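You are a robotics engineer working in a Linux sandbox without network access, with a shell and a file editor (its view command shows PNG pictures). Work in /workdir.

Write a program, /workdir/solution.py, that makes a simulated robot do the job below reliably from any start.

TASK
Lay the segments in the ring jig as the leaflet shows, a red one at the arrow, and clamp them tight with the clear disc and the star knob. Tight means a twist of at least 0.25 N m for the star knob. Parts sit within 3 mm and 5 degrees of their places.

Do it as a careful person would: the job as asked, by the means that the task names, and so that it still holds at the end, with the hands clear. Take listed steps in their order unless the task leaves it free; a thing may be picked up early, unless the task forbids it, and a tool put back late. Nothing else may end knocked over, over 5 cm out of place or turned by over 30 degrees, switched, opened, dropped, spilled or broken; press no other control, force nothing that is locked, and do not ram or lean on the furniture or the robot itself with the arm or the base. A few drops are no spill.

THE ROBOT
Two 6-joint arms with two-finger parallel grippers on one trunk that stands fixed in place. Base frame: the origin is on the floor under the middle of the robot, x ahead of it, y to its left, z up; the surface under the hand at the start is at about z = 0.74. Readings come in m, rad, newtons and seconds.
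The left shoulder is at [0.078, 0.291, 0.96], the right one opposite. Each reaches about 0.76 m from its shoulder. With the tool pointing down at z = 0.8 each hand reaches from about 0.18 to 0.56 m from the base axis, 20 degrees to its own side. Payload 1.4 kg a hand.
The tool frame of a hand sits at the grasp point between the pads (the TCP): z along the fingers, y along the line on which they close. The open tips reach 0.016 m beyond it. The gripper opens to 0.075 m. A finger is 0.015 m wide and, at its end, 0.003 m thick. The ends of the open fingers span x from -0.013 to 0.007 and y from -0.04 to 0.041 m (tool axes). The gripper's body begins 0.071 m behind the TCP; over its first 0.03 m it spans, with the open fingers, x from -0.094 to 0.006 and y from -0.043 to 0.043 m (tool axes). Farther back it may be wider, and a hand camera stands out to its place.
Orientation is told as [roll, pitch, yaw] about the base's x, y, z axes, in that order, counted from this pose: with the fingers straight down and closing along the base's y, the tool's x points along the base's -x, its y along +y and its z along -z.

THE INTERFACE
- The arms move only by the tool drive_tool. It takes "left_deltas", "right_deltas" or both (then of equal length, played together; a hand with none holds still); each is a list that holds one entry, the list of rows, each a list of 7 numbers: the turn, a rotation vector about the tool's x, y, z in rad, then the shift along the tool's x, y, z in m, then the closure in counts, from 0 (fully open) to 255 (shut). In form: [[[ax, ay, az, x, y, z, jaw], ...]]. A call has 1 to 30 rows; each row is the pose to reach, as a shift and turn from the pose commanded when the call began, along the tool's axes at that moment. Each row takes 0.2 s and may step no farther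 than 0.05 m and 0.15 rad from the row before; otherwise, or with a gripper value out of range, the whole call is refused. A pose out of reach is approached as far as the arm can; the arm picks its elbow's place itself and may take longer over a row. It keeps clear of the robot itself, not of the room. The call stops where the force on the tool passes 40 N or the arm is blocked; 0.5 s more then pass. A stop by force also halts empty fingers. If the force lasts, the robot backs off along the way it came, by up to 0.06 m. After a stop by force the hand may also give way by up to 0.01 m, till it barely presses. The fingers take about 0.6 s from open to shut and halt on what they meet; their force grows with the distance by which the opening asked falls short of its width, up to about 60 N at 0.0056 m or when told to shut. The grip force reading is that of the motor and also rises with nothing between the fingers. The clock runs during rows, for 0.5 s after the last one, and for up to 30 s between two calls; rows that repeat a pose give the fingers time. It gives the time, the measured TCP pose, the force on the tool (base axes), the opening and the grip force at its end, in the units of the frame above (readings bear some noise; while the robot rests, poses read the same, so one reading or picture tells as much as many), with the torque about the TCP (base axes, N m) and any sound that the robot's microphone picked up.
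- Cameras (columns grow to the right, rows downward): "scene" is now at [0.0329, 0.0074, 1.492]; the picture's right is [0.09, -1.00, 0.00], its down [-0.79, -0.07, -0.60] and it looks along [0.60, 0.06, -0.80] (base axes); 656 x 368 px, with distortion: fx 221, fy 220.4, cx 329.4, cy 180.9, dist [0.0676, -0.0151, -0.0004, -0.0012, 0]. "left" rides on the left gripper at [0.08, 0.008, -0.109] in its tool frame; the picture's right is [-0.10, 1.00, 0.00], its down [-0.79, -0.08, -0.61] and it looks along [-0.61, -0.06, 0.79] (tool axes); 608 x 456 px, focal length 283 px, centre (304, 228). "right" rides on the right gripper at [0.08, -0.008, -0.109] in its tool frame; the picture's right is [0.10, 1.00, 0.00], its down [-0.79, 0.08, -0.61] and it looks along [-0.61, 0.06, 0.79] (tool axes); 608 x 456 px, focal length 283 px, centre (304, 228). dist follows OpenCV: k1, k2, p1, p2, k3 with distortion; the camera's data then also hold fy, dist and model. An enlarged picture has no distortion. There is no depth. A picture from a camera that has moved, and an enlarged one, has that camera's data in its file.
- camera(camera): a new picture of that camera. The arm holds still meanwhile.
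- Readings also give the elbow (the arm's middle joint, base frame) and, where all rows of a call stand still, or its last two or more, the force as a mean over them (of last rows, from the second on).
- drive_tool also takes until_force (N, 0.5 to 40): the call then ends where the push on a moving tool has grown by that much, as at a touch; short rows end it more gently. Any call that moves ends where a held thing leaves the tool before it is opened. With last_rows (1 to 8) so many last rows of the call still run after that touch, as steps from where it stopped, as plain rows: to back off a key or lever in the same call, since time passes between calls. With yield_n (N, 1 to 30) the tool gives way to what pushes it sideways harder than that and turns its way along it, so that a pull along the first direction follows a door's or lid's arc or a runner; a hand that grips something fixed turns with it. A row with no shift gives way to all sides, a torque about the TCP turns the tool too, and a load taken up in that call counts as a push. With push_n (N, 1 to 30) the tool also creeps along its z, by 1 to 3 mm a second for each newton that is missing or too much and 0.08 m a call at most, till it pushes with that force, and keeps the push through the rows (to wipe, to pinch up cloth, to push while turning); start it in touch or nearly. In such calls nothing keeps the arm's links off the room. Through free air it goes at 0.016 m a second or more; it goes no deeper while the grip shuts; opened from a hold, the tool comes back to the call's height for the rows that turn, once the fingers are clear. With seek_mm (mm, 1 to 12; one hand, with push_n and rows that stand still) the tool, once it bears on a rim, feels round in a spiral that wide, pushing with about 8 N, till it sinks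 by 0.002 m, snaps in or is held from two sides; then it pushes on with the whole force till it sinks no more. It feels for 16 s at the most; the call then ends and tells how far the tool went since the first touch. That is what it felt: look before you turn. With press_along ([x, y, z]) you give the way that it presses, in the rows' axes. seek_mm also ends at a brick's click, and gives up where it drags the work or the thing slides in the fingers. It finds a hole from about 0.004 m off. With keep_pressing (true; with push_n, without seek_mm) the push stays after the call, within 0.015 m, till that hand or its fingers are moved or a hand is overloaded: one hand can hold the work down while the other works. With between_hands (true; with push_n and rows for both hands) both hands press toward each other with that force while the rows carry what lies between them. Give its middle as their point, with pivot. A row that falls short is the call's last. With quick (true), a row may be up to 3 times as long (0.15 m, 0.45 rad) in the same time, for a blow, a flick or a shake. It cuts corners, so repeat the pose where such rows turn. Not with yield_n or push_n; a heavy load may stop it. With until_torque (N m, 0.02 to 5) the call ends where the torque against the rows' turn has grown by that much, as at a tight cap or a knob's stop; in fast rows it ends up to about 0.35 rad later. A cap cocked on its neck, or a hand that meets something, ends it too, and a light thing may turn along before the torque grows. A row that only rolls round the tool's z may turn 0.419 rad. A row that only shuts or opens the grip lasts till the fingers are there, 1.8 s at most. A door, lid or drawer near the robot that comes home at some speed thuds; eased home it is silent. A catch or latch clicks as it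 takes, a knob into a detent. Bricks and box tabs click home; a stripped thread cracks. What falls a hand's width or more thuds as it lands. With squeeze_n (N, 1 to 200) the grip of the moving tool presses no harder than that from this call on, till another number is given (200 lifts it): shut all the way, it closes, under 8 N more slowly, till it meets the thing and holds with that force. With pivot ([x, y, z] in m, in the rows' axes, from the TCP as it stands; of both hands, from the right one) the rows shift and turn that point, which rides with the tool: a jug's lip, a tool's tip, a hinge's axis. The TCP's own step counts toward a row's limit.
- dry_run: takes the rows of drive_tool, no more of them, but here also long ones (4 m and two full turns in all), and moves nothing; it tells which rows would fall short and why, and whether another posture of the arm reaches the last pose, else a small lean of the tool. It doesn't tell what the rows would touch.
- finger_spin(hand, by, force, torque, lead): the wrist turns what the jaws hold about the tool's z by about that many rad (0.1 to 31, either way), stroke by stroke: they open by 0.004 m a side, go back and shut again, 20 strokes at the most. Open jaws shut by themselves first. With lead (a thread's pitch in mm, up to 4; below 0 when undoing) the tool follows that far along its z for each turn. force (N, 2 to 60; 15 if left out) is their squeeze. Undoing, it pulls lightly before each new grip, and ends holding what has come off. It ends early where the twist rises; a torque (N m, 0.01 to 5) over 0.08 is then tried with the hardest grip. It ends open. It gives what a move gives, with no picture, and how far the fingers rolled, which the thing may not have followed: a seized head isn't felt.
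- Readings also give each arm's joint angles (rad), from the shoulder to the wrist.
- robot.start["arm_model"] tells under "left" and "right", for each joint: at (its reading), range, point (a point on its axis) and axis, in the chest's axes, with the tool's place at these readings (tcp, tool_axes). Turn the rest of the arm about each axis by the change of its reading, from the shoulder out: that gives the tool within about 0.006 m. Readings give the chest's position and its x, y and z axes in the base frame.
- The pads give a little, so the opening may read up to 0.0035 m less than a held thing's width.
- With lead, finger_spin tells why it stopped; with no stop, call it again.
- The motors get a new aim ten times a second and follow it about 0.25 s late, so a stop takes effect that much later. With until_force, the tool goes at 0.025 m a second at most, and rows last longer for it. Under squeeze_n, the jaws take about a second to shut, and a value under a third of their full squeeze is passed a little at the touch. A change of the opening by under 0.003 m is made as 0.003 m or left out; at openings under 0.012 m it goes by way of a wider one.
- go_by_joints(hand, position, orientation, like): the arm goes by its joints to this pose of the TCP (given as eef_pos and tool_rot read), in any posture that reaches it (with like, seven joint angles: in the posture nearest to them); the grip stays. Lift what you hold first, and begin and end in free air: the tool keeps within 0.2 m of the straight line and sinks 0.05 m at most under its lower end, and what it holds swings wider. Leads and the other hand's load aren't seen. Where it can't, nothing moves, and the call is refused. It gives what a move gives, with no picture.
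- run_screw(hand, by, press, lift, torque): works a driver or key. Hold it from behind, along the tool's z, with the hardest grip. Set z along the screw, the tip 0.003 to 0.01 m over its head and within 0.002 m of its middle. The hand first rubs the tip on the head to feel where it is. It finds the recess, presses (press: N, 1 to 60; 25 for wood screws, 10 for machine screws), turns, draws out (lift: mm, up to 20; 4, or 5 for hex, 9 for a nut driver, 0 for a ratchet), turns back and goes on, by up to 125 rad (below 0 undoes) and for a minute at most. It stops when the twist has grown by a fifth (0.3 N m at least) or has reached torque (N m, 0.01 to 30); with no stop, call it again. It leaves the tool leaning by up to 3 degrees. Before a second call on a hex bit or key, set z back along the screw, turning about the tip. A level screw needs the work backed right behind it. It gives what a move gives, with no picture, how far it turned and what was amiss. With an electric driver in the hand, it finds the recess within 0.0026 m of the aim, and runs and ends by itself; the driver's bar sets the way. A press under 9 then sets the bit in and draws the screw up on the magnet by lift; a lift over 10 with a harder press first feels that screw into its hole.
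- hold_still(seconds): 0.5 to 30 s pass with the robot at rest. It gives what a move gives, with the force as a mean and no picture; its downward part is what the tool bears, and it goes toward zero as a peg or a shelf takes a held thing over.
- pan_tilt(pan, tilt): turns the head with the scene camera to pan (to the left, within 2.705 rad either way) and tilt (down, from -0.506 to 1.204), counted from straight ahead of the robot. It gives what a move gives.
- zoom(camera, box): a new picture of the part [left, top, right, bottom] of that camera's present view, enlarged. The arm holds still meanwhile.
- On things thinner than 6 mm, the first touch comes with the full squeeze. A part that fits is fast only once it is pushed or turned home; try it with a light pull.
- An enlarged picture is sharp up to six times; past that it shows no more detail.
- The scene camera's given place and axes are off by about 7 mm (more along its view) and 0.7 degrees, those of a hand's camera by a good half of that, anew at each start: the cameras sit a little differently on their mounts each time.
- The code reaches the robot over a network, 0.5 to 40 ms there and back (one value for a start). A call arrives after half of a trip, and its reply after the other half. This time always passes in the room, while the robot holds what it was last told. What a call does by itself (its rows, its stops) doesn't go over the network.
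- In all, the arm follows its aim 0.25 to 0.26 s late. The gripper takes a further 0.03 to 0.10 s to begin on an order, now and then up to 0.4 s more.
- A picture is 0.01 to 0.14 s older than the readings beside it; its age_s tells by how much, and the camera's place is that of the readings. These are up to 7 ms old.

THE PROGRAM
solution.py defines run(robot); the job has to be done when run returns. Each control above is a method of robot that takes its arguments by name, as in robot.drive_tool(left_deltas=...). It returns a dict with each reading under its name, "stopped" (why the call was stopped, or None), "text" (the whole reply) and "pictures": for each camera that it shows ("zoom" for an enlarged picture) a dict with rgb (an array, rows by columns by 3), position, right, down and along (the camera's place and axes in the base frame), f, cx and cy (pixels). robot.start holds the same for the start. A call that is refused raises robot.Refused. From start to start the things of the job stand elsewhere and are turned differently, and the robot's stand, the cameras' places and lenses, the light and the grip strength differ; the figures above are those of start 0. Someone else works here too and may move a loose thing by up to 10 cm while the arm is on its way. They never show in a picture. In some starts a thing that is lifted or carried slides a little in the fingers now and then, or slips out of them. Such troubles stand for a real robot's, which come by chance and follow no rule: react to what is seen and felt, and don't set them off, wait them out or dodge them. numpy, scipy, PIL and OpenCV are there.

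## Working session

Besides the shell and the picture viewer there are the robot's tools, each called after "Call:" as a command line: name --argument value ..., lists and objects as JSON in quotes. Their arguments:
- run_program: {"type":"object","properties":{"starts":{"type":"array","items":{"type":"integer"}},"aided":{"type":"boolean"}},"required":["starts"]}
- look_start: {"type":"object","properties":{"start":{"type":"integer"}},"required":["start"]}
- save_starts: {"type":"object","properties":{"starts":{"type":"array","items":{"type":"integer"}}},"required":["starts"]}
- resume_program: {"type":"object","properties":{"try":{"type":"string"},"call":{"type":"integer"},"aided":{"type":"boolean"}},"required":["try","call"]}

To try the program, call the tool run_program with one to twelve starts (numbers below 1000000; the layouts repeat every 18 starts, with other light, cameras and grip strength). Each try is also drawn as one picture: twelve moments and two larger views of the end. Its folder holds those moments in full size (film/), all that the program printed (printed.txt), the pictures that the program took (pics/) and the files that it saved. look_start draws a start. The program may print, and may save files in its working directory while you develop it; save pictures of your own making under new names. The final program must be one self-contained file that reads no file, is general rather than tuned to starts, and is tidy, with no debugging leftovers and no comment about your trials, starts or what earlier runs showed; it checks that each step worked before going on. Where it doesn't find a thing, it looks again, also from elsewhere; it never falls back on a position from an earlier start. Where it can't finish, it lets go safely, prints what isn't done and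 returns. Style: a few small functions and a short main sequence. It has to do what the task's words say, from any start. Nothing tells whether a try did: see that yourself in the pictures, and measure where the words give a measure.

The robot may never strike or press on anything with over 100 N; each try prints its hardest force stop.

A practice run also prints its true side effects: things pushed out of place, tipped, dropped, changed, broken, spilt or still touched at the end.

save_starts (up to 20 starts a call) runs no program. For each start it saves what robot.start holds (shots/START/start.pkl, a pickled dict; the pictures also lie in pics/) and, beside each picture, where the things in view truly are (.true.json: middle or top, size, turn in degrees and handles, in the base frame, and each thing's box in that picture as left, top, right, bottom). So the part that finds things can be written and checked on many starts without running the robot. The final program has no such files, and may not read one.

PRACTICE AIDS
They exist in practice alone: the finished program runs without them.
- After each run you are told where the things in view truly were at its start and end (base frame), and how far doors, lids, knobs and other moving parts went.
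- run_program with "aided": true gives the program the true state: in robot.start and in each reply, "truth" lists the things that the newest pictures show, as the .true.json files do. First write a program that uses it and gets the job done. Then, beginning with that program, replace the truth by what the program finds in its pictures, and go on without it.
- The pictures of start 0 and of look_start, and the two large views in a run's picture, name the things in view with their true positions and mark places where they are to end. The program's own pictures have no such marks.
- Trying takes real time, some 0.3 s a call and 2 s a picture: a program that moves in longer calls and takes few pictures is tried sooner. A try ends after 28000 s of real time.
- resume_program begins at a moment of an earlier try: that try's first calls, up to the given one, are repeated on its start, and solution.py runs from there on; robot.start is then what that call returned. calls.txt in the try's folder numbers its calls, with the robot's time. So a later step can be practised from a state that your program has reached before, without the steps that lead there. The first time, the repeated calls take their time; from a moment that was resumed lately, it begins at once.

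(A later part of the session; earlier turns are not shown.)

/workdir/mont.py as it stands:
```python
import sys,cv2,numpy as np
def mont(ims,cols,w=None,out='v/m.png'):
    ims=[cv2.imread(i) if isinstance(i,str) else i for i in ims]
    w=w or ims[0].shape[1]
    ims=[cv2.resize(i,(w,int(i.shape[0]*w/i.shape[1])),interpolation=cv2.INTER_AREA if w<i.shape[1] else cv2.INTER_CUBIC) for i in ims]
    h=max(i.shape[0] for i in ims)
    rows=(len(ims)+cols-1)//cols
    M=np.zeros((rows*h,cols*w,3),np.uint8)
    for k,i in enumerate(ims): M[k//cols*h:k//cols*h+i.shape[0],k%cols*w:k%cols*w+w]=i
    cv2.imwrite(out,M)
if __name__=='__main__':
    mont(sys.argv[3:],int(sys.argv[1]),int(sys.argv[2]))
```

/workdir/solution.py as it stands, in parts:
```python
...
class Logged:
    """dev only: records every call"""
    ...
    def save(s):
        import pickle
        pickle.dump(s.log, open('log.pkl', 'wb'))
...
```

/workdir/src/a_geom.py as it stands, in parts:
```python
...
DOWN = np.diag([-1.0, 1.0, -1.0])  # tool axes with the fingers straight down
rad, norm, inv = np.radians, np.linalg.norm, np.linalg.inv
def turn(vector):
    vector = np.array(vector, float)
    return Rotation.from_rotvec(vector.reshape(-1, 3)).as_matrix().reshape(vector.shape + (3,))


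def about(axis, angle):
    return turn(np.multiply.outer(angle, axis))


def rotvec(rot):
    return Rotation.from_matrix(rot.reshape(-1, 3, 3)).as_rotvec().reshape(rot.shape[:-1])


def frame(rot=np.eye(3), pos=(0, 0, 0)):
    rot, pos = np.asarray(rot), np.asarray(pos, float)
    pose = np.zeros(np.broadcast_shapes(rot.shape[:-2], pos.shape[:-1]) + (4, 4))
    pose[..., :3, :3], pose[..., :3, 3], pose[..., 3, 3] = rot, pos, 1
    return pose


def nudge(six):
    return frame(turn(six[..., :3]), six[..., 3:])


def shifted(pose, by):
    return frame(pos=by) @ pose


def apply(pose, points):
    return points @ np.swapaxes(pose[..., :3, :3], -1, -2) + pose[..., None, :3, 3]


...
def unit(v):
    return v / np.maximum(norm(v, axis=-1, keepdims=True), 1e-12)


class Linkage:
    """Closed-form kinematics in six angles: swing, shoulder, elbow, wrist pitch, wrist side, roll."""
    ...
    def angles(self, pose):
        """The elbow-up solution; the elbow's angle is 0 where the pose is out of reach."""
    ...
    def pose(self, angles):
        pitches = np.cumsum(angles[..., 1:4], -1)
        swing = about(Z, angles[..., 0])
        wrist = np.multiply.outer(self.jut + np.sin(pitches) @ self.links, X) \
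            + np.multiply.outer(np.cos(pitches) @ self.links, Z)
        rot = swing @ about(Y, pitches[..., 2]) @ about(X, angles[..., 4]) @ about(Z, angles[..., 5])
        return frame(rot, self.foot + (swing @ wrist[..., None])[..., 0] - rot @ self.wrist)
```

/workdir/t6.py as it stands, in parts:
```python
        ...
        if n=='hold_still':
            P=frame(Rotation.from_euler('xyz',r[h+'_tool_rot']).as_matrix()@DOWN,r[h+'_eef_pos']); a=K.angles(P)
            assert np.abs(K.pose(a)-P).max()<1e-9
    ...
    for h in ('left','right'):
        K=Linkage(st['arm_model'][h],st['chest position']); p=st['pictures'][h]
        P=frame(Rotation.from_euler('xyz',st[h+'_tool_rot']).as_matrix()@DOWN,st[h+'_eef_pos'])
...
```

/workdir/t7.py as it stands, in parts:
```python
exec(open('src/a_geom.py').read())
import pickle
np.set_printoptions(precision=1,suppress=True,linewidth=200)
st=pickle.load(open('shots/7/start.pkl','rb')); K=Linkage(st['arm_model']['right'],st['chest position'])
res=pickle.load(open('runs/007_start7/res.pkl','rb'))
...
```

View /workdir/v/m.png

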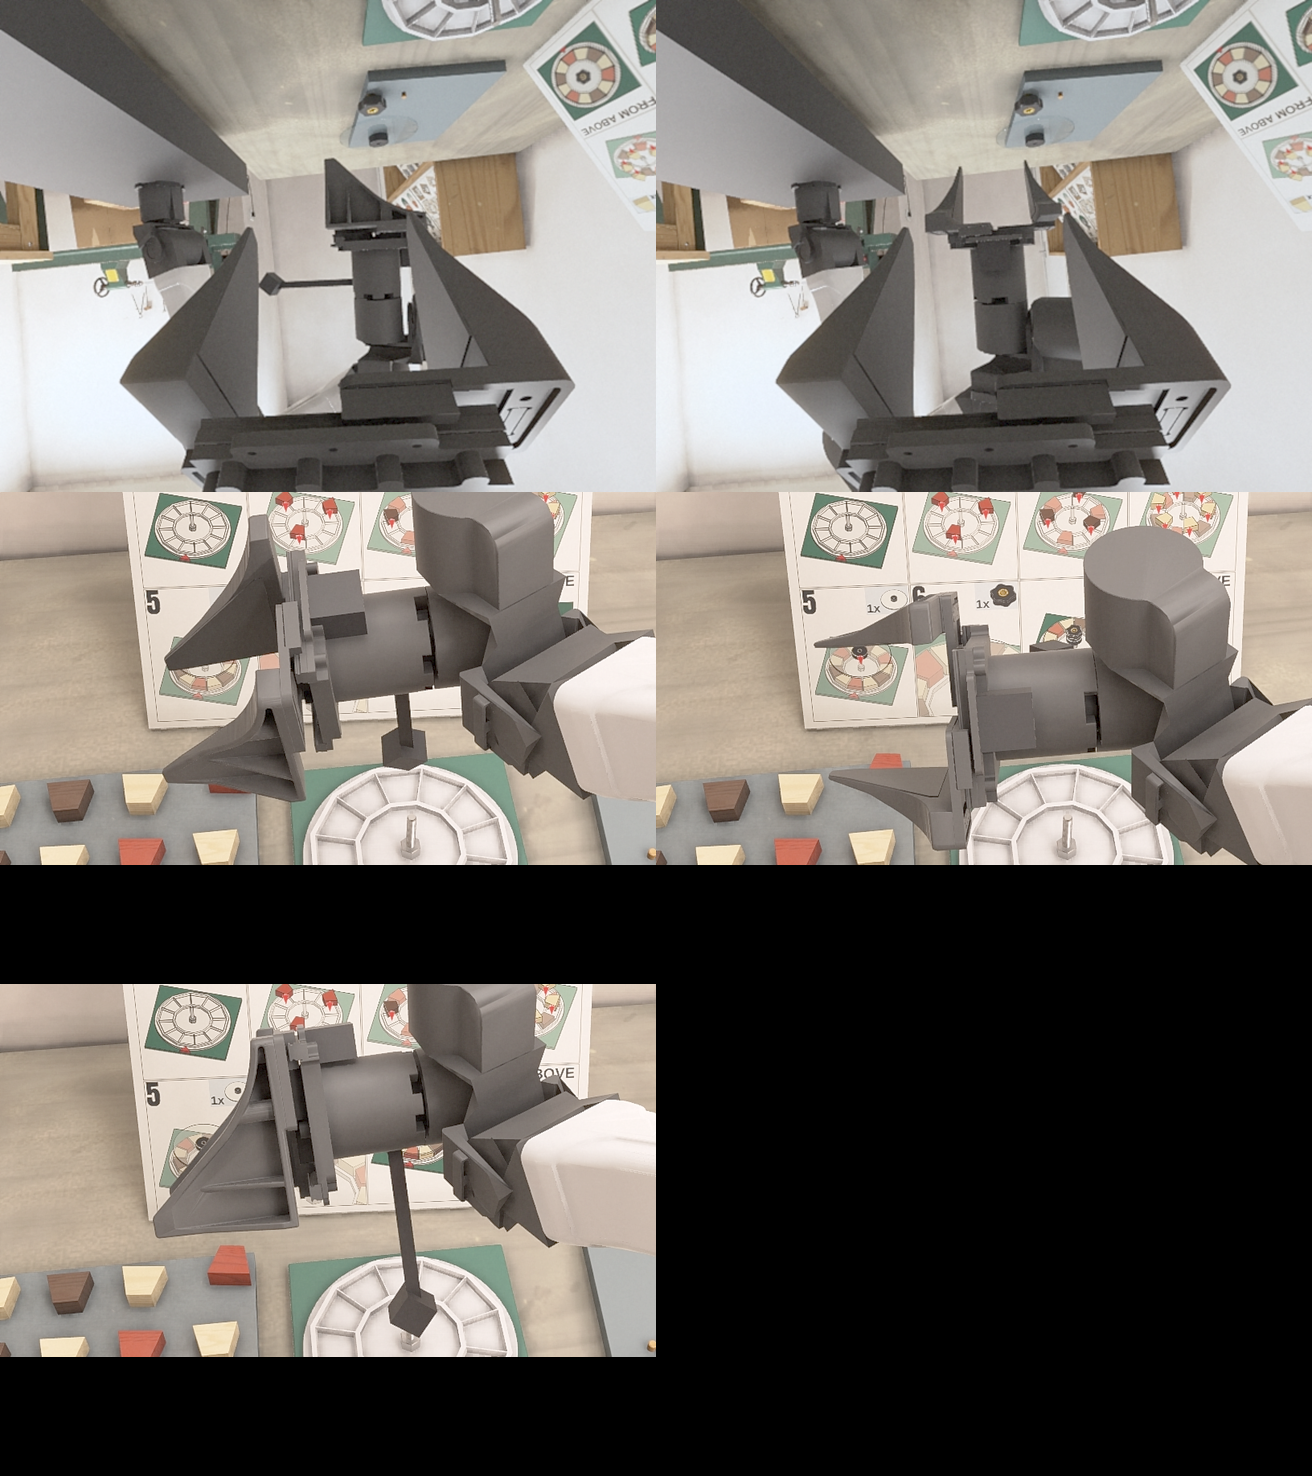

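```bash
cd /workdir; cat > t8.py <<'E'
exec(open('src/a_geom.py').read())
import pickle
from mont import mont
np.set_printoptions(precision=1,suppress=True,linewidth=200)
def rpose(r,h): return frame(Rotation.from_euler('xyz',r[h+'_tool_rot']).as_matrix()@DOWN,r[h+'_eef_pos'])
L=pickle.load(open('runs/008_start7/log.pkl','rb'))
Zs=[(r['pictures']['zoom'],L[i-2][2]) for i,(n,k,r) in enumerate(L) if n=='zoom' and k['camera']=='scene']
outs=[]
for (p,rd),kind in ((Zs[2],'xz'),(Zs[1],'yz')):
    M=inv(frame(np.c_[p['right'],p['down'],p['along']],p['position']))@rpose(rd,'right')
    C=inv(M)[:3,3]; print(C*1000)
    zz,aa=np.meshgrid(np.arange(.04,-.14,-.00025),np.arange(-.11,.11,.00025))
    P=np.stack([aa,np.full_like(aa,np.sign(C[1])*.04),zz],-1) if kind=='xz' else np.stack([np.full_like(aa,-.0),aa,zz],-1)
    Xc=P@M[:3,:3].T+M[:3,3]; uv=(Xc[...,:2]/Xc[...,2:]*p['f']+[p['cx']-.5,p['cy']-.5]).astype(np.float32)
    im=cv2.remap((255*(p['rgb'][...,::-1]/255)**.6).astype(np.uint8),uv[...,0],uv[...,1],cv2.INTER_CUBIC)
    for k in range(0,880,40):
        cv2.line(im,(k,0),(k,880),(0,255,255),1); cv2.line(im,(0,k),(720,k),(0,255,255),1)
        cv2.putText(im,str(40-k//4),(k+2,12),0,.4,(255,0,0)); cv2.putText(im,str(-110+k//4),(2,k+12),0,.4,(255,0,0))
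    outs.append(im)
mont(outs,2)
E
python3 t8.py
```

```text
[-42.7 584.5 -61.4]
[-587.7  -12.6 -103.3]
```

View /workdir/v/m.png

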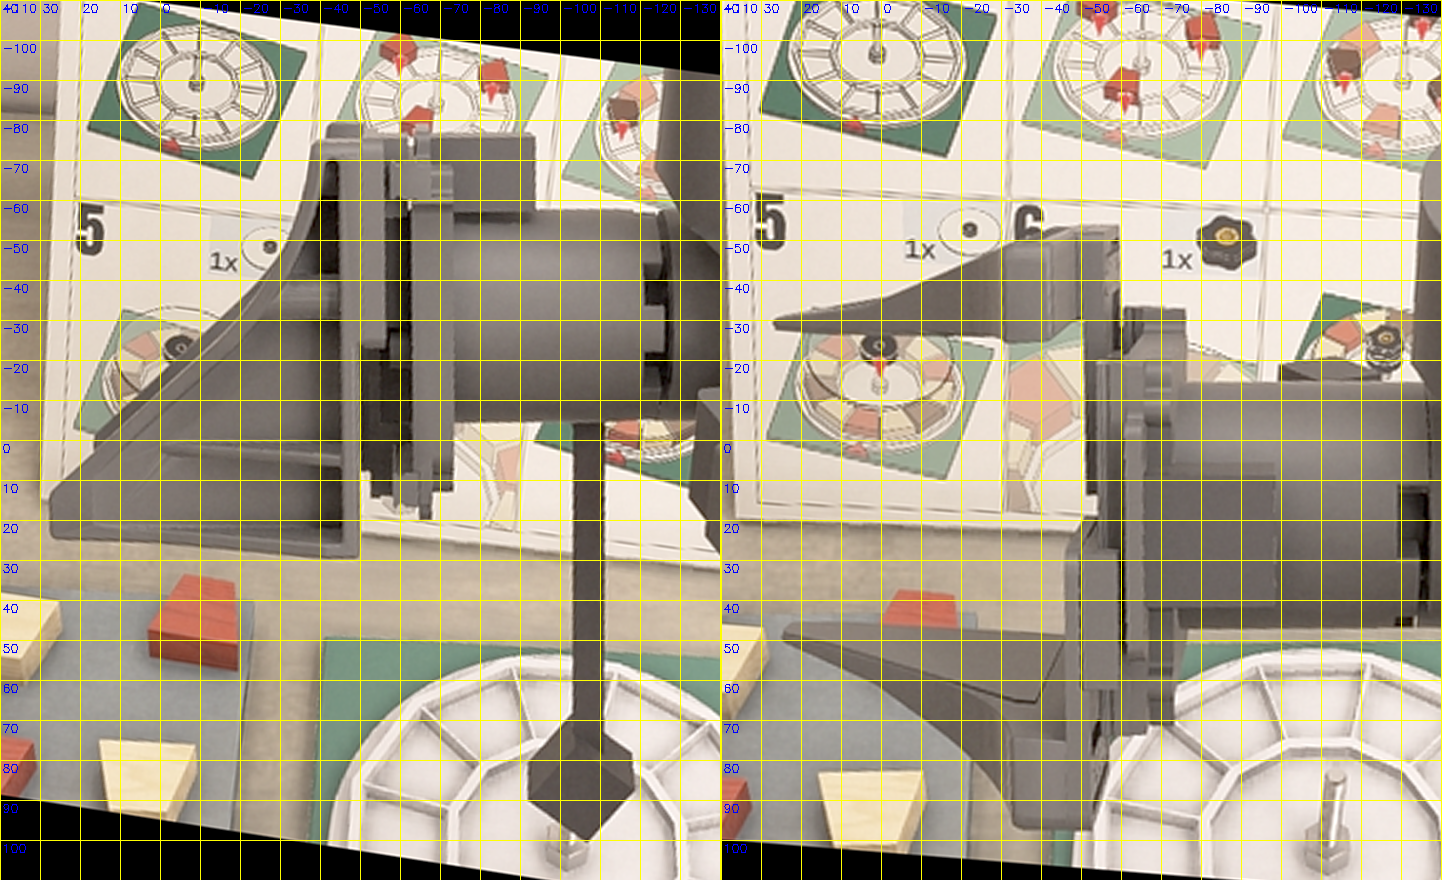

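```bash
cd /workdir; cat > t9.py <<'E'
exec(open('src/a_geom.py').read())
import pickle
from mont import mont
np.set_printoptions(precision=1,suppress=True,linewidth=200)
def rpose(r,h): return frame(Rotation.from_euler('xyz',r[h+'_tool_rot']).as_matrix()@DOWN,r[h+'_eef_pos'])
L=pickle.load(open('runs/008_start7/log.pkl','rb'))
Zs=[(r['pictures']['zoom'],L[i-2][2]) for i,(n,k,r) in enumerate(L) if n=='zoom' and k['camera']=='right']
obs=[];cont=[]
for p,rd in Zs:
    g=rd['right_grip_width']/2; print(g*2000,rd['right_gripper_force'],p['f'],p['cx'],p['cy'])
    E=inv(rpose(rd,'right'))@frame(np.c_[p['right'],p['down'],p['along']],p['position'])
    im=cv2.GaussianBlur(p['rgb'].max(2),(0,0),.8); im=cv2.resize(im,None,fx=4,fy=4,interpolation=cv2.INTER_CUBIC)
    n,lab=cv2.connectedComponents((im<85).astype(np.uint8))
    ids=[i for i in np.unique(lab[-1]) if i>0 and (lab==i).sum()>50000]
    for i in ids:
        c=cv2.findContours((lab==i).astype(np.uint8),cv2.RETR_EXTERNAL,cv2.CHAIN_APPROX_NONE)[0][0][:,0]; c=(c+.5)/4
        top=c[c[:,1]<c[:,1].min()+2]; ap=np.array([top[:,0].mean(),c[:,1].min()+.3])
        s=0 if len(ids)==1 else (1 if ap[0]>300 else -1)
        print('   ',s,ap); obs.append((s*(g+.0012),(ap-[p['cx'],p['cy']])/p['f'])); cont.append((s,g,(c-[p['cx'],p['cy']])/p['f']))
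R=Rotation.from_rotvec([-0.5335,-0.4838,1.4145]).as_matrix()
def f(x):
    M=inv(frame(R@turn([0,0,x[3]]),x[:3])); return np.concatenate([(lambda v:v[:2]/v[2]-o)(apply(M,np.array([[.007,y,.016]]))[0]) for y,o in obs])*700
r=least_squares(f,[.08,-.008,-.109,0]); print(r.x*1000,r.fun.round(1))
Rc=R@turn([0,0,r.x[3]]); C=r.x[:3]
for s,g,c in cont[:4]:
    d=np.c_[c,np.ones(len(c))]@Rc.T
    Pi=C+d*((s*g-C[1])/d[:,1])[:,None]; Po=C+d*((.007-C[0])/d[:,0])[:,None]
    inner=s*Po[:,1]<g+.0005
    a=[(z,np.median(Pi[inner&(np.abs(Pi[:,2]*1000-z)<.3),0])*1000) for z in (15,12,8,4,0,-5,-10)]
    b=[(z,(np.median(s*Po[~inner&(np.abs(Po[:,2]*1000-z)<.3),1])-g)*1000) for z in (15,12,8,4,0,-5,-10,-20,-30)]
    print(s,g,'inner x',np.array(a)[:,1],'outer t',np.array(b)[:,1])
E
python3 t9.py 2>&1 | grep -v -i warn
```

```text
  return _methods._mean(a, axis=axis, dtype=dtype,
  ret = ret.dtype.type(ret / rcount)
75.1 0.0 716.3 304.0 222.9
    -1 [126.4 121.7]
    1 [509.  153.4]
50.0 0.1 716.3 304.0 222.9
    -1 [ 5.  20.9]
    1 [449.5 147.9]
25.2 0.2 716.3 304.0 222.9
    -1 [ 3.3 21.9]
    1 [388.9 143.4]
0.0 43.0 716.3 304.0 222.9
    0 [332.1  53.7]
74.80000000000001 0.1 716.3 304.0 222.9
    -1 [ 3.1 20.2]
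    1 [510.  153.2]
[  58.2    3.7  -79.1 -129. ] [-123.8  -83.9    3.6   -4.4   79.    33.1  -16.5  -16.2  162.7   50.2  -35.7  -29.1  -68.7   39.    -2.3   15.5    1.7   -4.3]
-1 0.03755 inner x [-30.1 -29.  -29.7 -57.5   nan   nan   nan] outer t [nan nan nan nan nan nan nan nan nan]
1 0.03755 inner x [ 3.1 -1.4 -2.7 -4.3 -7.6 -7.2 -8.7] outer t [nan 2.1 3.3 4.7 5.8 8.  9.3 6.6 3.9]
-1 0.025 inner x [-29.8 -28.5 -26.6 -24.7 -22.8 -20.5 -18.3] outer t [13.3 11.  10.4  8.7  7.1  5.   nan  nan  nan]
1 0.025 inner x [nan nan nan nan nan 6.1 4.8] outer t [ nan  4.2  5.6  6.9  8.2  9.7 12.6 19.1 16.5]
```

```bash
cd /workdir; sed -i "s/print('   ',s,ap); obs.append/if ap[1]<100: continue\n        if s==-1: c=c[c[:,0]>np.interp(c[:,1],[100,140,200,260,330],[120,100,62,25,-30])]\n        obs.append/" t9.py; python3 t9.py 2>&1 | grep -v -i warn | tail -7
cat > t10.py <<'E'
exec(open('src/a_geom.py').read())
import pickle
from mont import mont
L=pickle.load(open('runs/006_start7/log.pkl','rb')); outs=[]
for h in ('right','left'):
    ims=np.array([r['pictures'][h]['rgb'].max(2) for n,k,r in L if n=='camera' and k['camera']==h])
    outs.append(cv2.cvtColor(np.percentile(ims,80,axis=0).astype(np.uint8),cv2.COLOR_GRAY2BGR))
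mont(outs,2)
E
python3 t10.py
```

```text
0.0 43.0 716.3 304.0 222.9
74.80000000000001 0.1 716.3 304.0 222.9
[  80.9  -10.8 -108.3    3.3] [-0.  -0.   0.8 -0.2 -0.1  0.3  0.2 -0.1 -0.9  0. ]
-1 0.03755 inner x [ -8.4 -11.2 -14.8 -18.6 -20.9 -23.7 -26.6] outer t [2.  2.6 3.3 4.  4.7 5.6 6.5 nan nan]
1 0.03755 inner x [ -6.1  -8.4 -12.1 -19.3 -19.1 -21.9 -25.2] outer t [2.4 2.9 3.6 4.4 5.2 6.1 7.4 9.3 5.8]
1 0.025 inner x [ -4.5  -7.7 -10.8 -14.3 -17.2 -20.4 -23.4] outer t [ 2.6  3.1  3.9  4.7  5.4  6.4  7.4 11.5 15.8]
1 0.0126 inner x [ -0.6  -4.8  -9.1 -12.8 -16.2 -18.4 -20.9] outer t [ 2.6  3.1  3.9  4.7  5.4  6.3  7.4 11.5 15.8]
```

View /workdir/v/m.png

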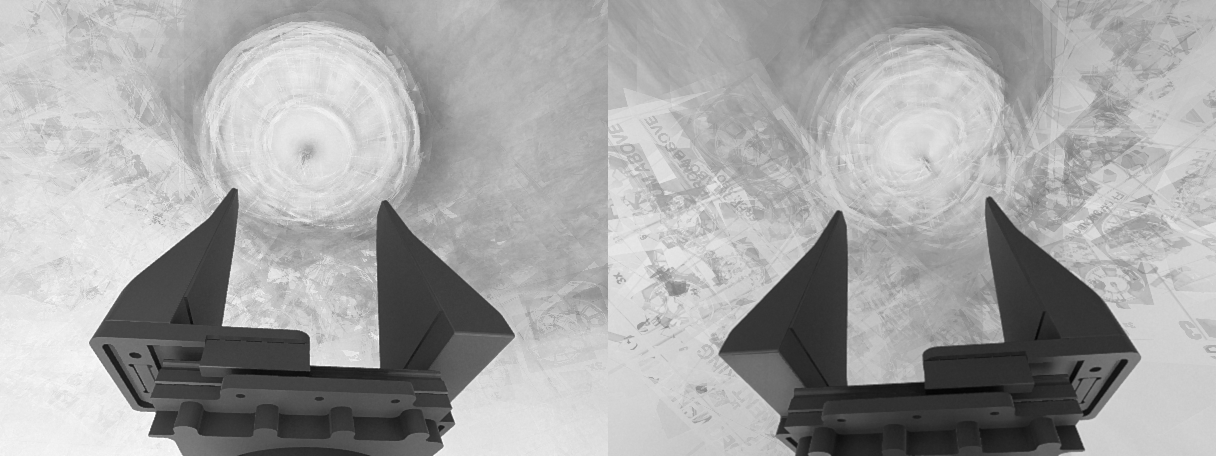

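```bash
cd /workdir; cat > t11.py <<'E'
exec(open('src/a_geom.py').read())
import pickle
np.set_printoptions(precision=2,suppress=True,linewidth=200)
def rpose(r,h): return frame(Rotation.from_euler('xyz',r[h+'_tool_rot']).as_matrix()@DOWN,r[h+'_eef_pos'])
st,out=pickle.load(open('cal_006_start7.pkl','rb'))
for h in ('right','left'):
    K=Linkage(st['arm_model'][h],st['chest position']); O=[o for o in out if o[0]==h]
    Es=np.array([o[5] for o in O]); E0=frame(Rotation.from_matrix(Es[:,:3,:3]).mean().as_matrix(),Es[:,:3,3].mean(0))
    Ct=np.array([o[4] for o in O])
    qp=K.angles(np.array([rpose(o[2],h) for o in O])); qc=K.angles(np.array([o[3] for o in O])@inv(E0))
    s=np.array([-1,1,1,1,-1,-1]) if h=='left' else 1
    qj=np.array([o[2][h+'_joint angles'] for o in O])[:,[0,1,3,4,5,6]]*s; qj+=(qp-qj).mean(0)
    print((Es[:,:3,3]-E0[:3,3]).T*1000)
    for name,q in (('pose',qp),('cam',qc),('joint',qj),('pose+joint',(qp+qj)/2),('all',(qp+qj+qc)/3)):
        def f(x):
            D=inv(Ct)@nudge(x[:6])@K.pose(q+x[6:12])@E0@nudge(x[12:])
            return np.r_[np.c_[rotvec(D[:,:3,:3])*200,(apply(D,np.array([[0,0,.135]]))[:,0]-[0,0,.135])*1000].ravel(),x/np.r_[[.01]*3,[.004]*3,[.05]*6,[.01]*3,[.004]*3]*.3]
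        r=least_squares(f,np.zeros(18)); R=r.fun[:-18].reshape(-1,6)
        print(h,name,np.degrees(R[:,:3].std(0)/200),R[:,3:].std(0))
E
python3 t11.py
```

```text
[[-0.65 -1.28 -0.43 -0.89 -0.55 -0.59 -0.03 -0.1   0.39  0.29 -0.05  0.81 -0.03  0.45  0.18  0.71  0.28  0.6   0.4   0.51  0.08 -0.07]
 [ 0.55  0.38  0.65  0.44  0.06  0.3   0.07  0.77  0.26  0.41  0.62 -0.18  0.39  0.04 -0.05 -0.35 -0.36 -0.32 -0.41 -1.12 -0.96 -1.16]
 [ 0.05  0.01 -0.18  0.16  0.25  0.38  0.35 -0.2  -0.01 -0.42 -0.42 -0.34 -0.03 -0.05  0.12  0.08  0.07 -0.32 -0.06 -0.08  0.38  0.29]]
right pose [0.11 0.1  0.13] [0.66 0.52 0.56]
right cam [0.1  0.09 0.12] [0.67 0.53 0.56]
right joint [0.11 0.1  0.13] [0.73 0.59 0.62]
right pose+joint [0.11 0.1  0.13] [0.68 0.54 0.58]
right all [0.11 0.09 0.13] [0.67 0.53 0.57]
[[-0.14 -0.22 -0.21 -0.22 -0.45  0.32  0.17  0.03  0.1   0.    0.07  0.41  0.43 -0.27]
 [ 0.15 -0.22  0.1   0.02  0.08 -0.    0.14 -0.17 -0.23  0.09 -0.36  0.15  0.01  0.23]
 [ 0.07 -0.21 -0.02 -0.    0.1  -0.07 -0.06 -0.12  0.13  0.21 -0.01  0.07 -0.01 -0.08]]
left pose [0.05 0.11 0.11] [0.44 0.52 0.51]
left cam [0.05 0.1  0.11] [0.36 0.47 0.47]
left joint [0.07 0.09 0.11] [0.51 0.45 0.53]
left pose+joint [0.05 0.1  0.11] [0.45 0.46 0.5 ]
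left all [0.05 0.1  0.11] [0.41 0.45 0.48]
```

```bash
cd /workdir; cat > src/b_shapes.py <<'E'


# ---------------------------------------------------------------- the things' shapes

TABLE = 0.74
BOARD = 0.018  # thickness of the two boards
FLOOR, RIM, STUD_TOP = 0.0164, 0.024, 0.071  # heights on the jig
PATTERN = ['red', 'pale', 'dark', 'pale'] * 3  # the pockets, from the arrow on
LAYING_ORDER = ['red', 'dark', 'pale']


class Shape:
    """Sample points on a body's edges, with the edge's direction and the normals of its two faces."""

    def __init__(self, edges, corners=None, bright=False):
        self.points, self.along, self.face_a, self.face_b = (np.concatenate(part) for part in zip(*edges))
        self.corners, self.bright = corners, bright


def edge(start, end, face_a, face_b, count, inset=0.1):
    steps = np.linspace(inset, 1 - inset, count) if count > 1 else np.array([0.5])
    return [start + np.outer(steps, end - start)] + [np.tile(v, (count, 1)) for v in (unit(end - start), face_a, face_b)]


def ring(radius, height, count, phase=0.0):
    angles = phase + np.arange(count) * 2 * np.pi / count
    return np.c_[radius * np.cos(angles), radius * np.sin(angles), np.full(count, height)]


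def loop(corners, face, count, inset=0.1):
    """The edges round a level face; the face lies to the left of the way from corner to corner."""
    return [edge(a, b, face, unit(np.cross(b - a, Z)), count, inset) for a, b in zip(corners, np.roll(corners, -1, 0))]


def segment_shape():
    """A wedge with its width along x, its wide side toward +y, and its thickness along z."""
    top = np.array([[0.019, 0.015, 0.01], [-0.019, 0.015, 0.01], [-0.01096, -0.015, 0.01], [0.01096, -0.015, 0.01]])
    bottom = top * [1, 1, -1]
    sides = unit(np.cross(np.roll(top, -1, 0) - top, Z))
    uprights = [edge(bottom[i], top[i], sides[i], sides[i - 1], 5, 0.15) for i in range(4)]
    return Shape(loop(top, Z, 7) + loop(bottom, -Z, 7) + uprights, np.r_[top, bottom])


def jig_shape():
    """The bright tops of the walls and of the plate; the arrow lies on +x."""
    edges = loop(ring(0.0921, FLOOR, 48), Z, 1)
    for apothem, way in ((0.042, -1), (0.046, 1), (0.080, -1), (0.084, 1)):
        edges += loop(ring(apothem / np.cos(rad(15)), RIM, 12, rad(15))[::way], Z, 4, 0.15)
    for spoke in ring(1.0, 0, 12, rad(15)):
        for way in (1, -1):
            side = np.cross(spoke, Z) * way
            start, end = (r * spoke + 0.0005 * side + RIM * Z for r in (0.048, 0.082)[::way])
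            edges.append(edge(start, end, Z, side, 3, 0.2))
    return Shape(edges, bright=True)


SEGMENT, JIG = segment_shape(), jig_shape()
POCKETS = frame(about(Z, rad(30) * np.arange(12) - np.pi / 2), ring(0.063, FLOOR + 0.01, 12))

# Slices through a finger, tip first: z, the span in x and the thickness.
FINGER = np.array([[0.016, -0.005, 0.007, 0.003], [-0.010, -0.031, 0.007, 0.008], [-0.030, -0.053, 0.007, 0.018],
                   [-0.049, -0.094, 0.007, 0.027], [-0.070, -0.094, 0.007, 0.027]])


def finger_corners(opening, side):
    return np.array([[[x, side * (opening / 2 + y), z] for x in (x0, x1) for y in (0, thick)]
                     for z, x0, x1, thick in FINGER])
E
cat > src/c_view.py <<'E'


# ---------------------------------------------------------------- pictures and edge fitting

FREE = np.array([1, 1, 1, 0.1, 0.1, 0.1])  # how far a fit may stray: three turns, three shifts
RESTING = np.array([0.003, 0.003, 1, 0.1, 0.1, 0.0003])


def camera_pose(picture):
    axes = np.c_[picture['right'], picture['down'], picture['along']]
    return frame(Rotation.from_matrix(axes).as_matrix(), picture['position'])


def sample(image, pixels):
    grid = pixels.reshape(-1, 2).astype(np.float32)
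    padded = np.resize(grid, (len(grid) // 512 + 1, 512, 2))
    values = cv2.remap(image, padded, None, cv2.INTER_LINEAR, borderMode=cv2.BORDER_REPLICATE)
    return values.reshape((-1,) + image.shape[2:])[:len(grid)].reshape(pixels.shape[:-1] + image.shape[2:])


class View:
    """A picture with the pose of its camera. tone holds log brightness, redness and yellowness."""

    def __init__(self, picture, pose):
        self.rgb, self.f, self.pose = picture['rgb'], picture['f'], pose
        self.middle = np.array([picture['cx'], picture['cy']]) - 0.5
        red, green, blue = np.log(cv2.GaussianBlur(self.rgb.astype(np.float32), (0, 0), 0.8) + 12).transpose(2, 0, 1)
        self.tone = np.dstack([(red + green + blue) / 3, red - green, green - blue])
        self.hidden = np.ones(self.rgb.shape[:2], np.uint8)
        self.hidden[3:-3, 3:-3] = 0

    def pixels(self, points):
        local = (points - self.pose[:3, 3]) @ self.pose[:3, :3]
        return local[..., :2] / np.maximum(local[..., 2:], 1e-3) * self.f + self.middle

    def ground(self, pixels, height):
        """Where the rays through these pixels meet the level plane at that height."""
        flat = (np.asarray(pixels, float) - self.middle) / self.f
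        rays = flat @ self.pose[:3, :2].T + self.pose[:3, 2]
        return self.pose[:3, 3] + rays * (height - self.pose[2, 3]) / rays[..., 2:]

    def outline(self, points, grow=0):
        """The mask of the convex hull of these points."""
        mask = np.zeros_like(self.hidden)
        hull = cv2.convexHull(np.clip(self.pixels(points.reshape(-1, 3)) * 8, -1e5, 1e5).astype(np.int32))
        cv2.fillConvexPoly(mask, hull, 1, shift=3)
        return cv2.dilate(mask, np.ones((2 * grow + 1,) * 2, np.uint8))

    def hide(self, points):
        self.hidden |= self.outline(points, 2)


def find_edges(view, shape, poses, reach):
    """For each pose and sample point: the way across the edge, the offset to the nearest strong edge, its strength."""
    points = apply(poses, shape.points)
    spin = np.swapaxes(poses[:, :3, :3], 1, 2)
    pixels = view.pixels(points)
    tangent = unit(view.pixels(points + 1e-4 * shape.along @ spin) - pixels)
    across = np.stack([-tangent[..., 1], tangent[..., 0]], -1)
    steps = np.linspace(-reach, reach, 2 * max(4, int(reach)) + 1)
    lines = pixels[:, :, None] + steps[:, None] * across[:, :, None]
    tone = view.tone[..., 0] if shape.bright else view.tone
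    change = sample(tone, lines - 0.7 * across[:, :, None]) - sample(tone, lines + 0.7 * across[:, :, None])
    contrast = np.maximum(change, 0) if shape.bright else np.sqrt(change ** 2 @ np.float32([1, 5, 5]))
    peaks = (contrast[..., 1:-1] >= contrast[..., :-2]) & (contrast[..., 1:-1] > contrast[..., 2:])
    merit = peaks * np.sqrt(contrast[..., 1:-1]) * np.exp(-(steps[1:-1] / reach) ** 2)
    best = merit.argmax(-1)
    before, peak, after = (np.take_along_axis(contrast, best[..., None] + i, -1)[..., 0] for i in range(3))
    between = np.clip(0.5 * (before - after) / np.minimum(before - 2 * peak + after, -1e-6), -0.5, 0.5)
    to_camera = unit(view.pose[:3, 3] - points)
    facing = np.maximum((shape.face_a @ spin * to_camera).sum(-1), (shape.face_b @ spin * to_camera).sum(-1))
    seen = (facing > 0.03) & (sample(view.hidden, pixels) == 0)
    strength = seen * (merit.max(-1) > 0) * peak ** 2 / (peak ** 2 + 0.05 ** 2)
    return points, across, steps[best + 1] + between * (steps[1] - steps[0]), strength, seen


def fit(view, shape, guesses, reaches, leeway=FREE):
    """Pulls each guess onto the picture's edges. Gives the poses and the share of their edges that were found."""
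    guesses = guesses.reshape(-1, 4, 4)
    poses = guesses.copy()
    for reach in reaches:
        points, across, offset, strength, seen = find_edges(view, shape, poses, reach)
        local = (points - view.pose[:3, 3]) @ view.pose[:3, :3]
        depth = np.maximum(local[..., 2:], 1e-3)
        slope = np.concatenate([across, -(across * local[..., :2]).sum(-1, keepdims=True) / depth], -1)
        slope = slope * view.f / depth @ view.pose[:3, :3].T
        rows = np.concatenate([np.cross(points - poses[:, None, :3, 3], slope), slope], -1)
        strayed = np.c_[rotvec(poses[:, :3, :3] @ np.swapaxes(guesses[:, :3, :3], 1, 2)), (poses - guesses)[:, :3, 3]]
        step, scatter = np.zeros((len(poses), 6)), reach / 4
        for _ in range(3):
            miss = offset - (rows @ step[..., None])[..., 0]
            weighted = np.swapaxes(rows, 1, 2) * (strength / (scatter ** 2 + miss ** 2))[:, None]
            step = np.linalg.solve(weighted @ rows + np.diag(leeway ** -2.0),
                                   weighted @ offset[..., None] - (strayed / leeway ** 2)[..., None])[..., 0]
        poses = frame(turn(step[:, :3]) @ poses[:, :3, :3], poses[:, :3, 3] + step[:, 3:])
    _, _, offset, strength, seen = find_edges(view, shape, poses, 2.5)
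    return poses, (strength * np.exp(-(offset / 0.9) ** 2)).sum(1) / np.maximum(seen.sum(1), len(shape.points) / 6)


def best_fit(view, shape, guesses, reach, leeway=FREE):
    """A rough fit from every guess, then a fine one from the most promising."""
    poses, scores = fit(view, shape, guesses, [reach, reach, reach * 0.7, reach * 0.5], leeway)
    poses, scores = fit(view, shape, poses[np.argsort(-scores)[:5]], [4, 3, 2.5, 2], leeway)
    return poses[scores.argmax()], scores.max()


def around(pose, xs, ys, yaws=(0,)):
    """That pose shifted and turned on the table by all these amounts."""
    x, y, yaw = np.array(list(itertools.product(xs, ys, yaws)), float).T
    return frame(about(Z, yaw) @ pose[:3, :3], pose[:3, 3] + np.c_[x, y, 0 * x])


def zoom_box(pixel, width, size):
    """A box of the picture's own proportions round a pixel, kept inside the picture."""
    half = np.minimum(width / size[0], 1) * np.array(size) / 2
    middle = np.clip(pixel, half, np.array(size) - half)
    return np.r_[middle - half, middle + half].round().astype(int).tolist()
E
cat > src/d_arm.py <<'E'


# ---------------------------------------------------------------- the arms

OPEN = 0.075
FRICTION = np.array([0.003, 0.015, 0.010, 0.009, 0.005, 0.008])  # how far each joint trails its aim, rad


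class Trouble(Exception):
    """A step that didn't work out; the job looks again and goes on."""


class Arm:
    """One arm. Its poses are true ones: the readings, corrected by what its camera has seen of the jig."""

    def __init__(self, robot, side):
        self.robot, self.side, self.reply = robot, side, robot.start
        self.link = Linkage(robot.start['arm_model'][side], robot.start['chest position'])
        self.aim, self.opening = self.angles, OPEN
        self.picture = robot.start['pictures'][side]
        self.base, self.offsets = np.eye(4), np.zeros(6)
        self.mount = self.told_mount = inv(self.link.pose(self.angles)) @ camera_pose(self.picture)
        self.rest = self.link.angles(frame(DOWN, self.link.foot + [0.19, 0, 0.03]))

    @property
    def angles(self):
        rot = Rotation.from_euler('xyz', self.reply[self.side + '_tool_rot']).as_matrix() @ DOWN
        return self.link.angles(frame(rot, self.reply[self.side + '_eef_pos']))

    @property
    def pose(self):
        return self.pose_at(self.angles)

    @property
    def width(self):
        return self.reply[self.side + '_grip_width']

    def pose_at(self, angles):
        return self.base @ self.link.pose(angles + self.offsets)

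    def angles_for(self, pose):
        return self.link.angles(inv(self.base) @ pose) - self.offsets

    def leeway(self, pose):
        """How far the joints stay from their ends and the elbow from straight, in rad; below 0 is out of reach."""
        angles = self.angles_for(pose)
        ends = np.minimum(angles - self.link.low, self.link.high - angles).min(-1) - 0.06
        return np.minimum(ends, angles[..., 2] + min(self.offsets[2], 0) - 0.3)

    def drive(self, path, **options):
        """Plays a list of joint aims as rows."""
        for first in range(0, len(path), 30):
            part = np.array(path[first:first + 30])
            steps = inv(self.link.pose(self.aim)) @ self.link.pose(part)
            jaw = np.full(len(part), round(255 * (1 - np.clip(self.opening / OPEN, 0, 1))))
            rows = np.c_[rotvec(steps[:, :3, :3]), steps[:, :3, 3], jaw].tolist()
            self.reply = self.robot.drive_tool(**{self.side + '_deltas': [rows]}, **options)
            self.aim = self.angles if self.reply['stopped'] else part[-1]
            if self.reply['stopped']:
                raise Trouble(f"the {self.side} arm was stopped: {self.reply['stopped']}")

    def rows_to(self, start, end, pace):
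        poses = self.link.pose(np.linspace(start, end, 21))
        shift = norm(np.diff(poses[:, :3, 3], axis=0), axis=1).max()
        spin = norm(rotvec(np.swapaxes(poses[:-1, :3, :3], 1, 2) @ poses[1:, :3, :3]), axis=1).max()
        return list(np.linspace(start, end, int(20 * max(shift / pace, spin / 0.14)) + 2)[1:])

    def go(self, *waypoints, pace=0.04):
        """Goes through these joint angles at pace metres a row, aiming ahead by what friction will take off."""
        path, passed = [self.aim], self.angles
        for angles in waypoints:
            path += self.rows_to(path[-1], angles + FRICTION * np.tanh((angles - passed) / FRICTION), pace)
            passed = angles
        self.drive(path[1:])

    def settle(self, pose, sideways=0.001, upright=0.002, tries=8):
        """Shifts the aim until the tool has come to rest at that pose."""
        goal = self.angles_for(pose)
        for _ in range(tries):
            miss = self.pose[:3, 3] - pose[:3, 3]
            skew = norm(rotvec(self.pose[:3, :3].T @ pose[:3, :3]))
            if norm(miss[:2]) < sideways and abs(miss[2]) < upright and skew < 0.015:
                return
            ahead = np.clip(self.aim - goal + 0.8 * (goal - self.angles), -3.5 * FRICTION, 3.5 * FRICTION)
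            self.drive(self.rows_to(self.aim, goal + ahead, 0.01) + [goal + ahead])

    def grip(self, opening):
        self.opening = opening
        self.drive([self.aim])

    def park(self):
        """Goes to the rest pose, which also tells again where the arm's aim is."""
        self.go(self.rest)
        pose = self.link.pose(self.rest)
        self.reply = self.robot.go_by_joints(hand=self.side, position=pose[:3, 3].tolist(), orientation=[0, 0, 0])
        self.aim = self.rest

    def look(self, point=None, span=None):
        """A view of the hand's camera, whole or span metres wide round a point, with the gripper marked as hidden."""
        self.reply = self.robot.hold_still(seconds=0.5)
        tool = self.pose
        if point is None:
            picture = self.robot.camera(camera=self.side)['pictures'][self.side]
        else:
            whole = View(self.picture, tool @ self.mount)
            width = whole.f * span / ((point - whole.pose[:3, 3]) @ whole.pose[:3, 2])
            box = zoom_box(whole.pixels(point), width, whole.rgb.shape[1::-1])
            picture = self.robot.zoom(camera=self.side, box=box)['pictures']['zoom']
        view = View(picture, tool @ self.mount)
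        fingers = np.array([finger_corners(self.width, side) for side in (-1, 1)])
        for finger, level in itertools.product(fingers, range(len(FINGER) - 1)):
            view.hide(apply(tool, finger[level:level + 2].reshape(-1, 3)))
        view.hide(apply(tool, np.array(list(itertools.product((-0.094, 0.007), (-0.06, 0.06), (-0.055, -0.12))))))
        return view

    def calibrate(self, sightings, tips=None):
        """Fits the arm's base, joint offsets and camera mount to camera poses seen and to the open fingertips."""
        angles, cameras = map(np.array, zip(*sightings))
        scale = np.r_[[0.01] * 3, [0.006] * 3, [0.05] * 6, [0.006] * 3, [0.004] * 3]

        def misses(x):
            self.base, self.offsets, self.mount = nudge(x[:6]), x[6:12], self.told_mount @ nudge(x[12:])
            tools = inv(cameras @ inv(self.mount)) @ self.pose_at(angles)
            parts = [x / scale, rotvec(tools[:, :3, :3]) / 0.002, tools[:, :3, 3] / 0.0006]
            if tips is not None:
                local = apply(inv(self.mount), np.array([[0.007, -0.0387, 0.016], [0.007, 0.0387, 0.016]]))
                parts.append((local[:, :2] / local[:, 2:] - tips) / 0.001)
            return np.concatenate([part.ravel() for part in parts])

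        return misses(least_squares(misses, np.zeros(18), x_scale=scale, loss='soft_l1', f_scale=2).x)[18:]
E
cat > src/e_cal.py <<'E'


def fingertips(views):
    """The two fingertips as rays of the camera: the top ends of what is dark in most pictures."""
    bright = np.percentile([view.rgb.max(2) for view in views], 80, axis=0).astype(np.float32)
    bright = cv2.resize(bright, None, fx=4, fy=4, interpolation=cv2.INTER_CUBIC)
    body = cv2.resize(views[0].hidden, None, fx=4, fy=4, interpolation=cv2.INTER_NEAREST)[20:-20, 20:-20] > 0
    level = (np.median(bright[20:-20, 20:-20][body]) + np.median(bright[20:-20, 20:-20][~body])) / 2
    _, labels, stats, _ = cv2.connectedComponentsWithStats((bright < level).astype(np.uint8))
    rows, columns = np.nonzero(labels == 1 + stats[1:, cv2.CC_STAT_AREA].argmax())
    tips = []
    for half in (columns < bright.shape[1] / 2, columns >= bright.shape[1] / 2):
        top = rows[half].min()
        tips.append([columns[half][rows[half] < top + 4].mean() + 0.5, top])
    return (np.array(tips) / 4 - 0.5 - views[0].middle) / views[0].f


def jig_viewpoints(arm, jig, count):
    """Joint angles, as unlike as can be, from which the hand's camera sees the jig above the fingers."""
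    yaw, lean, roll, distance = np.array(list(itertools.product(
        rad(np.arange(0, 360, 30)), rad([0, 15, 30, 45]), rad(np.arange(0, 360, 20)), (0.23, 0.28, 0.33)))).T
    rot = about(Z, yaw) @ about(Y, lean) @ about(Z, roll) @ DOWN
    sight = arm.mount[:3, 3] + np.outer(distance, [-0.38, 0, 0.925])
    poses = frame(rot, jig[:3, 3] + RIM * Z - (rot @ sight[..., None])[..., 0])
    cameras = (poses @ arm.mount)[:, :3, 3]
    steep = unit(cameras - jig[:3, 3])[:, 2] > 0.7
    free = (poses[:, 2, 3] > TABLE + 0.13) & (np.minimum(poses[:, 0, 3], cameras[:, 0]) > 0.25) \
        & (np.maximum(poses[:, 0, 3], cameras[:, 0]) < 0.55)
    choices = arm.angles_for(poses[steep & free & (arm.leeway(poses) > 0.1)])
    weighted = choices * [3, 2, 1, 1, 3, 1]
    chosen = [norm(weighted - weighted.mean(0), axis=1).argmax()]
    while len(chosen) < count:
        chosen.append(norm(weighted[:, None] - weighted[chosen], axis=2).min(1).argmax())
    return sorted(choices[chosen], key=lambda angles: angles[5])


def calibrate(arm, jig):
    """Looks at the jig from several postures, to learn where the hand and its camera truly are."""
    views, sightings = [], []
    for angles in jig_viewpoints(arm, jig, 8):
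        arm.go(angles)
        view = arm.look()
        span = np.arange(-4, 5) * 0.008 if len(sightings) < 3 else np.arange(-1, 2) * 0.006
        seen, score = best_fit(view, JIG, around(jig, span, span), 7, np.array([0.1] * 3 + [0.03] * 3))
        print('cal', arm.side, round(score, 2), (seen - jig)[:3, 3].round(4))  # DEV
        views.append(view)
        if score > 0.4:
            sightings.append((arm.angles, jig @ inv(seen) @ view.pose))
            arm.calibrate(sightings)
    misses = arm.calibrate(sightings, fingertips(views))
    print('cal', np.sqrt((misses[:-4] ** 2).mean()).round(2), misses[-4:].round(1), arm.offsets.round(3), arm.base[:3, 3].round(4), arm.mount[:3, 3].round(4))  # DEV
    arm.park()


class Head:
    """The scene camera, aimed at the work once; what it sees of the jig corrects its pose."""

    def __init__(self, robot):
        self.robot, self.fix = robot, np.eye(4)
        robot.pan_tilt(pan=-0.15, tilt=1.0)
        self.picture = robot.camera(camera='scene')['pictures']['scene']

    def look(self, point, span):
        whole = View(self.picture, self.fix @ camera_pose(self.picture))
        width = whole.f * span / ((point - whole.pose[:3, 3]) @ whole.pose[:3, 2])
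        box = zoom_box(whole.pixels(point), width, whole.rgb.shape[1::-1])
        picture = self.robot.zoom(camera='scene', box=box)['pictures']['zoom']
        return View(picture, self.fix @ camera_pose(picture))
E
cat > exp_collect.txt <<'E'

def run(robot):
    import pickle, time
    robot = Logged(robot)
    truth = robot.start['truth']
    arms = [Arm(robot, s) for s in ('left', 'right')]
    for a in arms: a.park()
    head = Head(robot)
    tj = [t for t in truth if t['name'] == 'ring jig'][0]
    jig = frame(about(Z, rad(tj['yaw'] - 90)), tj['centre'][:2] + [TABLE])
    v = head.look(jig[:3, 3] + .02 * Z, 0.36)
    seen, score = best_fit(v, JIG, around(jig, np.arange(-2, 3) * .005, np.arange(-2, 3) * .005), 7, np.array([0.1] * 3 + [0.03] * 3))
    print('scene', score, (seen - jig)[:3, 3], rotvec(seen[:3, :3] @ jig[:3, :3].T))
    head.fix = jig @ inv(seen)
    out = {'jig': jig, 'truth': truth, 'scene': [], 'hand': []}
    for dy, span in ((-.0, 1.15), (.24, .72), (-.28, .62)):
        v = head.look(np.array([.47, jig[1, 3] + dy, TABLE]), span); out['scene'].append((robot.log[-1][2]['pictures']['zoom'], v.pose))
    for a in arms:
        t0 = time.time(); calibrate(a, jig); print('time', time.time() - t0)
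    things = [t for t in truth if 'wood' in t['name']]
    things = sorted(things, key=lambda t: -abs(t['tilt']))[:7] + [t for t in truth if t['name'] in ('star knob', 'press disc')]
    rng = np.random.default_rng(0)
    for a in arms:
        for t in things:
            c = np.array(t['centre'])
            if (c[1] > 0.0) != (a.side == 'left'): continue
            for it in range(3000):
                G = frame(about(Z, rng.uniform(-3.2, 3.2)) @ about(Y, rng.uniform(-1, 1) * min(.7, it * .003)) @ DOWN, c + [0, 0, .075])
                if a.leeway(G) > .05 and (G @ a.mount)[1, 3] < .38: break
            else: continue
            a.go(a.angles_for(shifted(G, [0, 0, .03])), a.angles_for(G))
            v = a.look(c, .15 if 'wood' in t['name'] else .2)
            out['hand'].append((robot.log[-1][2]['pictures']['zoom'], v.pose, v.hidden, t))
            a.go(a.angles_for(shifted(G, [0, 0, .05])))
        a.park()
    pickle.dump(out, open('data.pkl', 'wb'))
    robot.save()
E
cat src/a_geom.py src/b_shapes.py src/c_view.py src/d_arm.py src/e_cal.py devlog.txt exp_collect.txt > solution.py
cat > t12.py <<'E'
exec(open('solution.py').read())
import pickle,time
np.set_printoptions(precision=4,suppress=True,linewidth=200)
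L=pickle.load(open('runs/006_start7/log.pkl','rb'))
class R: start=L[0][2]
jig=frame(about(Z,rad(180)),[.48,-.09,.74])
for h in ('right','left'):
    a=Arm(R,h); S=[];V=[]
    print(len(jig_viewpoints(a,jig,8)), np.array(jig_viewpoints(a,shifted(jig,[0,-.15,0]),8)).round(2))
    for i,(n,k,r) in enumerate(L):
        if n=='camera' and k['camera']==h and i%2==0:
            R.hold_still=lambda **k:L[i-1][2]; R.camera=lambda **k:r
            v=a.look(); t=time.time(); span=np.arange(-4,5)*.008
            seen,sc=best_fit(v,JIG,around(jig,span,span),7,np.array([0.1]*3+[0.03]*3))
            S.append((a.angles,jig@inv(seen)@v.pose)); V.append(v); t1=time.time(); m=a.calibrate(S)
            print(h,round(sc,2),(seen-jig)[:3,3]*1000,round(t1-t,2),round(time.time()-t1,2))
    print(a.mount[:3,3]); m=a.calibrate(S,fingertips(V)); print(m.std(),m[-4:],a.mount[:3,3],a.offsets)
im=v.rgb[...,::-1].copy(); im[v.hidden>0]//=2; im[v.hidden>0,0]+=100; cv2.imwrite('v/m.png',im)
E
python3 t12.py
```

```text
8 [[-0.02 -0.02  2.09  0.61 -0.26 -1.87]
 [ 0.77  0.63  1.25  1.49  0.76 -1.58]
 [ 0.35 -0.48  2.57  0.3   0.25 -1.49]
 [-0.19  0.71  1.01  1.53 -0.51 -1.09]
 [ 0.16  0.7   0.9   1.54 -0.   -0.01]
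 [-0.1  -0.09  1.96  0.84 -0.29  0.84]
 [-0.51  0.37  1.66  1.1  -0.79  1.59]
 [ 0.4   0.15  1.85  0.81  0.41  1.9 ]]
right 0.66 [-8.2717 -3.4029 -7.3227] 0.13 0.03
right 0.68 [ 0.0052 -0.0153  2.9676] 0.11 0.03
right 0.69 [-0.0091  1.3432  2.7458] 0.11 0.04
right 0.65 [2.3997 2.3019 0.6439] 0.11 0.04
right 0.6 [0.5174 0.1429 0.2748] 0.11 0.04
right 0.57 [ 0.0592  0.4019 -0.1049] 0.11 0.03
right 0.68 [ 0.2153 -1.9899  0.3515] 0.11 0.04
right 0.64 [0.0975 0.8607 0.442 ] 0.11 0.03
right 0.65 [ 0.3858  0.224  -0.5932] 0.11 0.04
right 0.67 [0.7655 1.1386 0.4428] 0.11 0.04
[ 0.0805 -0.0113 -0.1089]
0.9748038951200427 [ 0.4945  0.0466 -0.9262  0.5393] [ 0.0801 -0.0112 -0.1087] [ 0.0013 -0.0026  0.0278 -0.0519  0.0076 -0.0815]
8 [[-0.62  1.07  0.68  0.88  0.61 -1.66]
 [-0.83  0.55  1.46  0.36  0.15 -1.59]
 [-0.84  1.04  0.49  1.1   0.11 -1.56]
 [-1.05  0.94  0.54  1.2  -0.25  0.58]
 [-0.9   1.01  0.54  1.07  0.07  0.82]
 [-1.05  1.06  0.49  1.13 -0.25  1.63]
 [-1.12  0.62  1.37  0.46 -0.41  1.65]
 [-0.9   0.91  0.76  0.95  0.08  1.88]]
left 0.67 [ 0.374   7.829  -0.1641] 0.1 0.03
left 0.56 [ 2.4434  0.0803 -2.3164] 0.1 0.03
left 0.6 [ 1.707  -1.3045  0.5745] 0.1 0.03
left 0.57 [-1.6226 -3.524  -0.1466] 0.1 0.03
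left 0.55 [ 0.3315  0.3811 -0.5203] 0.1 0.03
left 0.56 [1.6114 1.9433 0.033 ] 0.1 0.03
left 0.56 [-0.5332 -0.9138  0.0558] 0.1 0.03
[ 0.0855  0.0065 -0.106 ]
1.2069424535072357 [-0.0465 -0.2595  0.0382  0.1657] [ 0.0856  0.007  -0.1052] [ 0.0128  0.0152  0.0056 -0.0602  0.0329 -0.0247]
```

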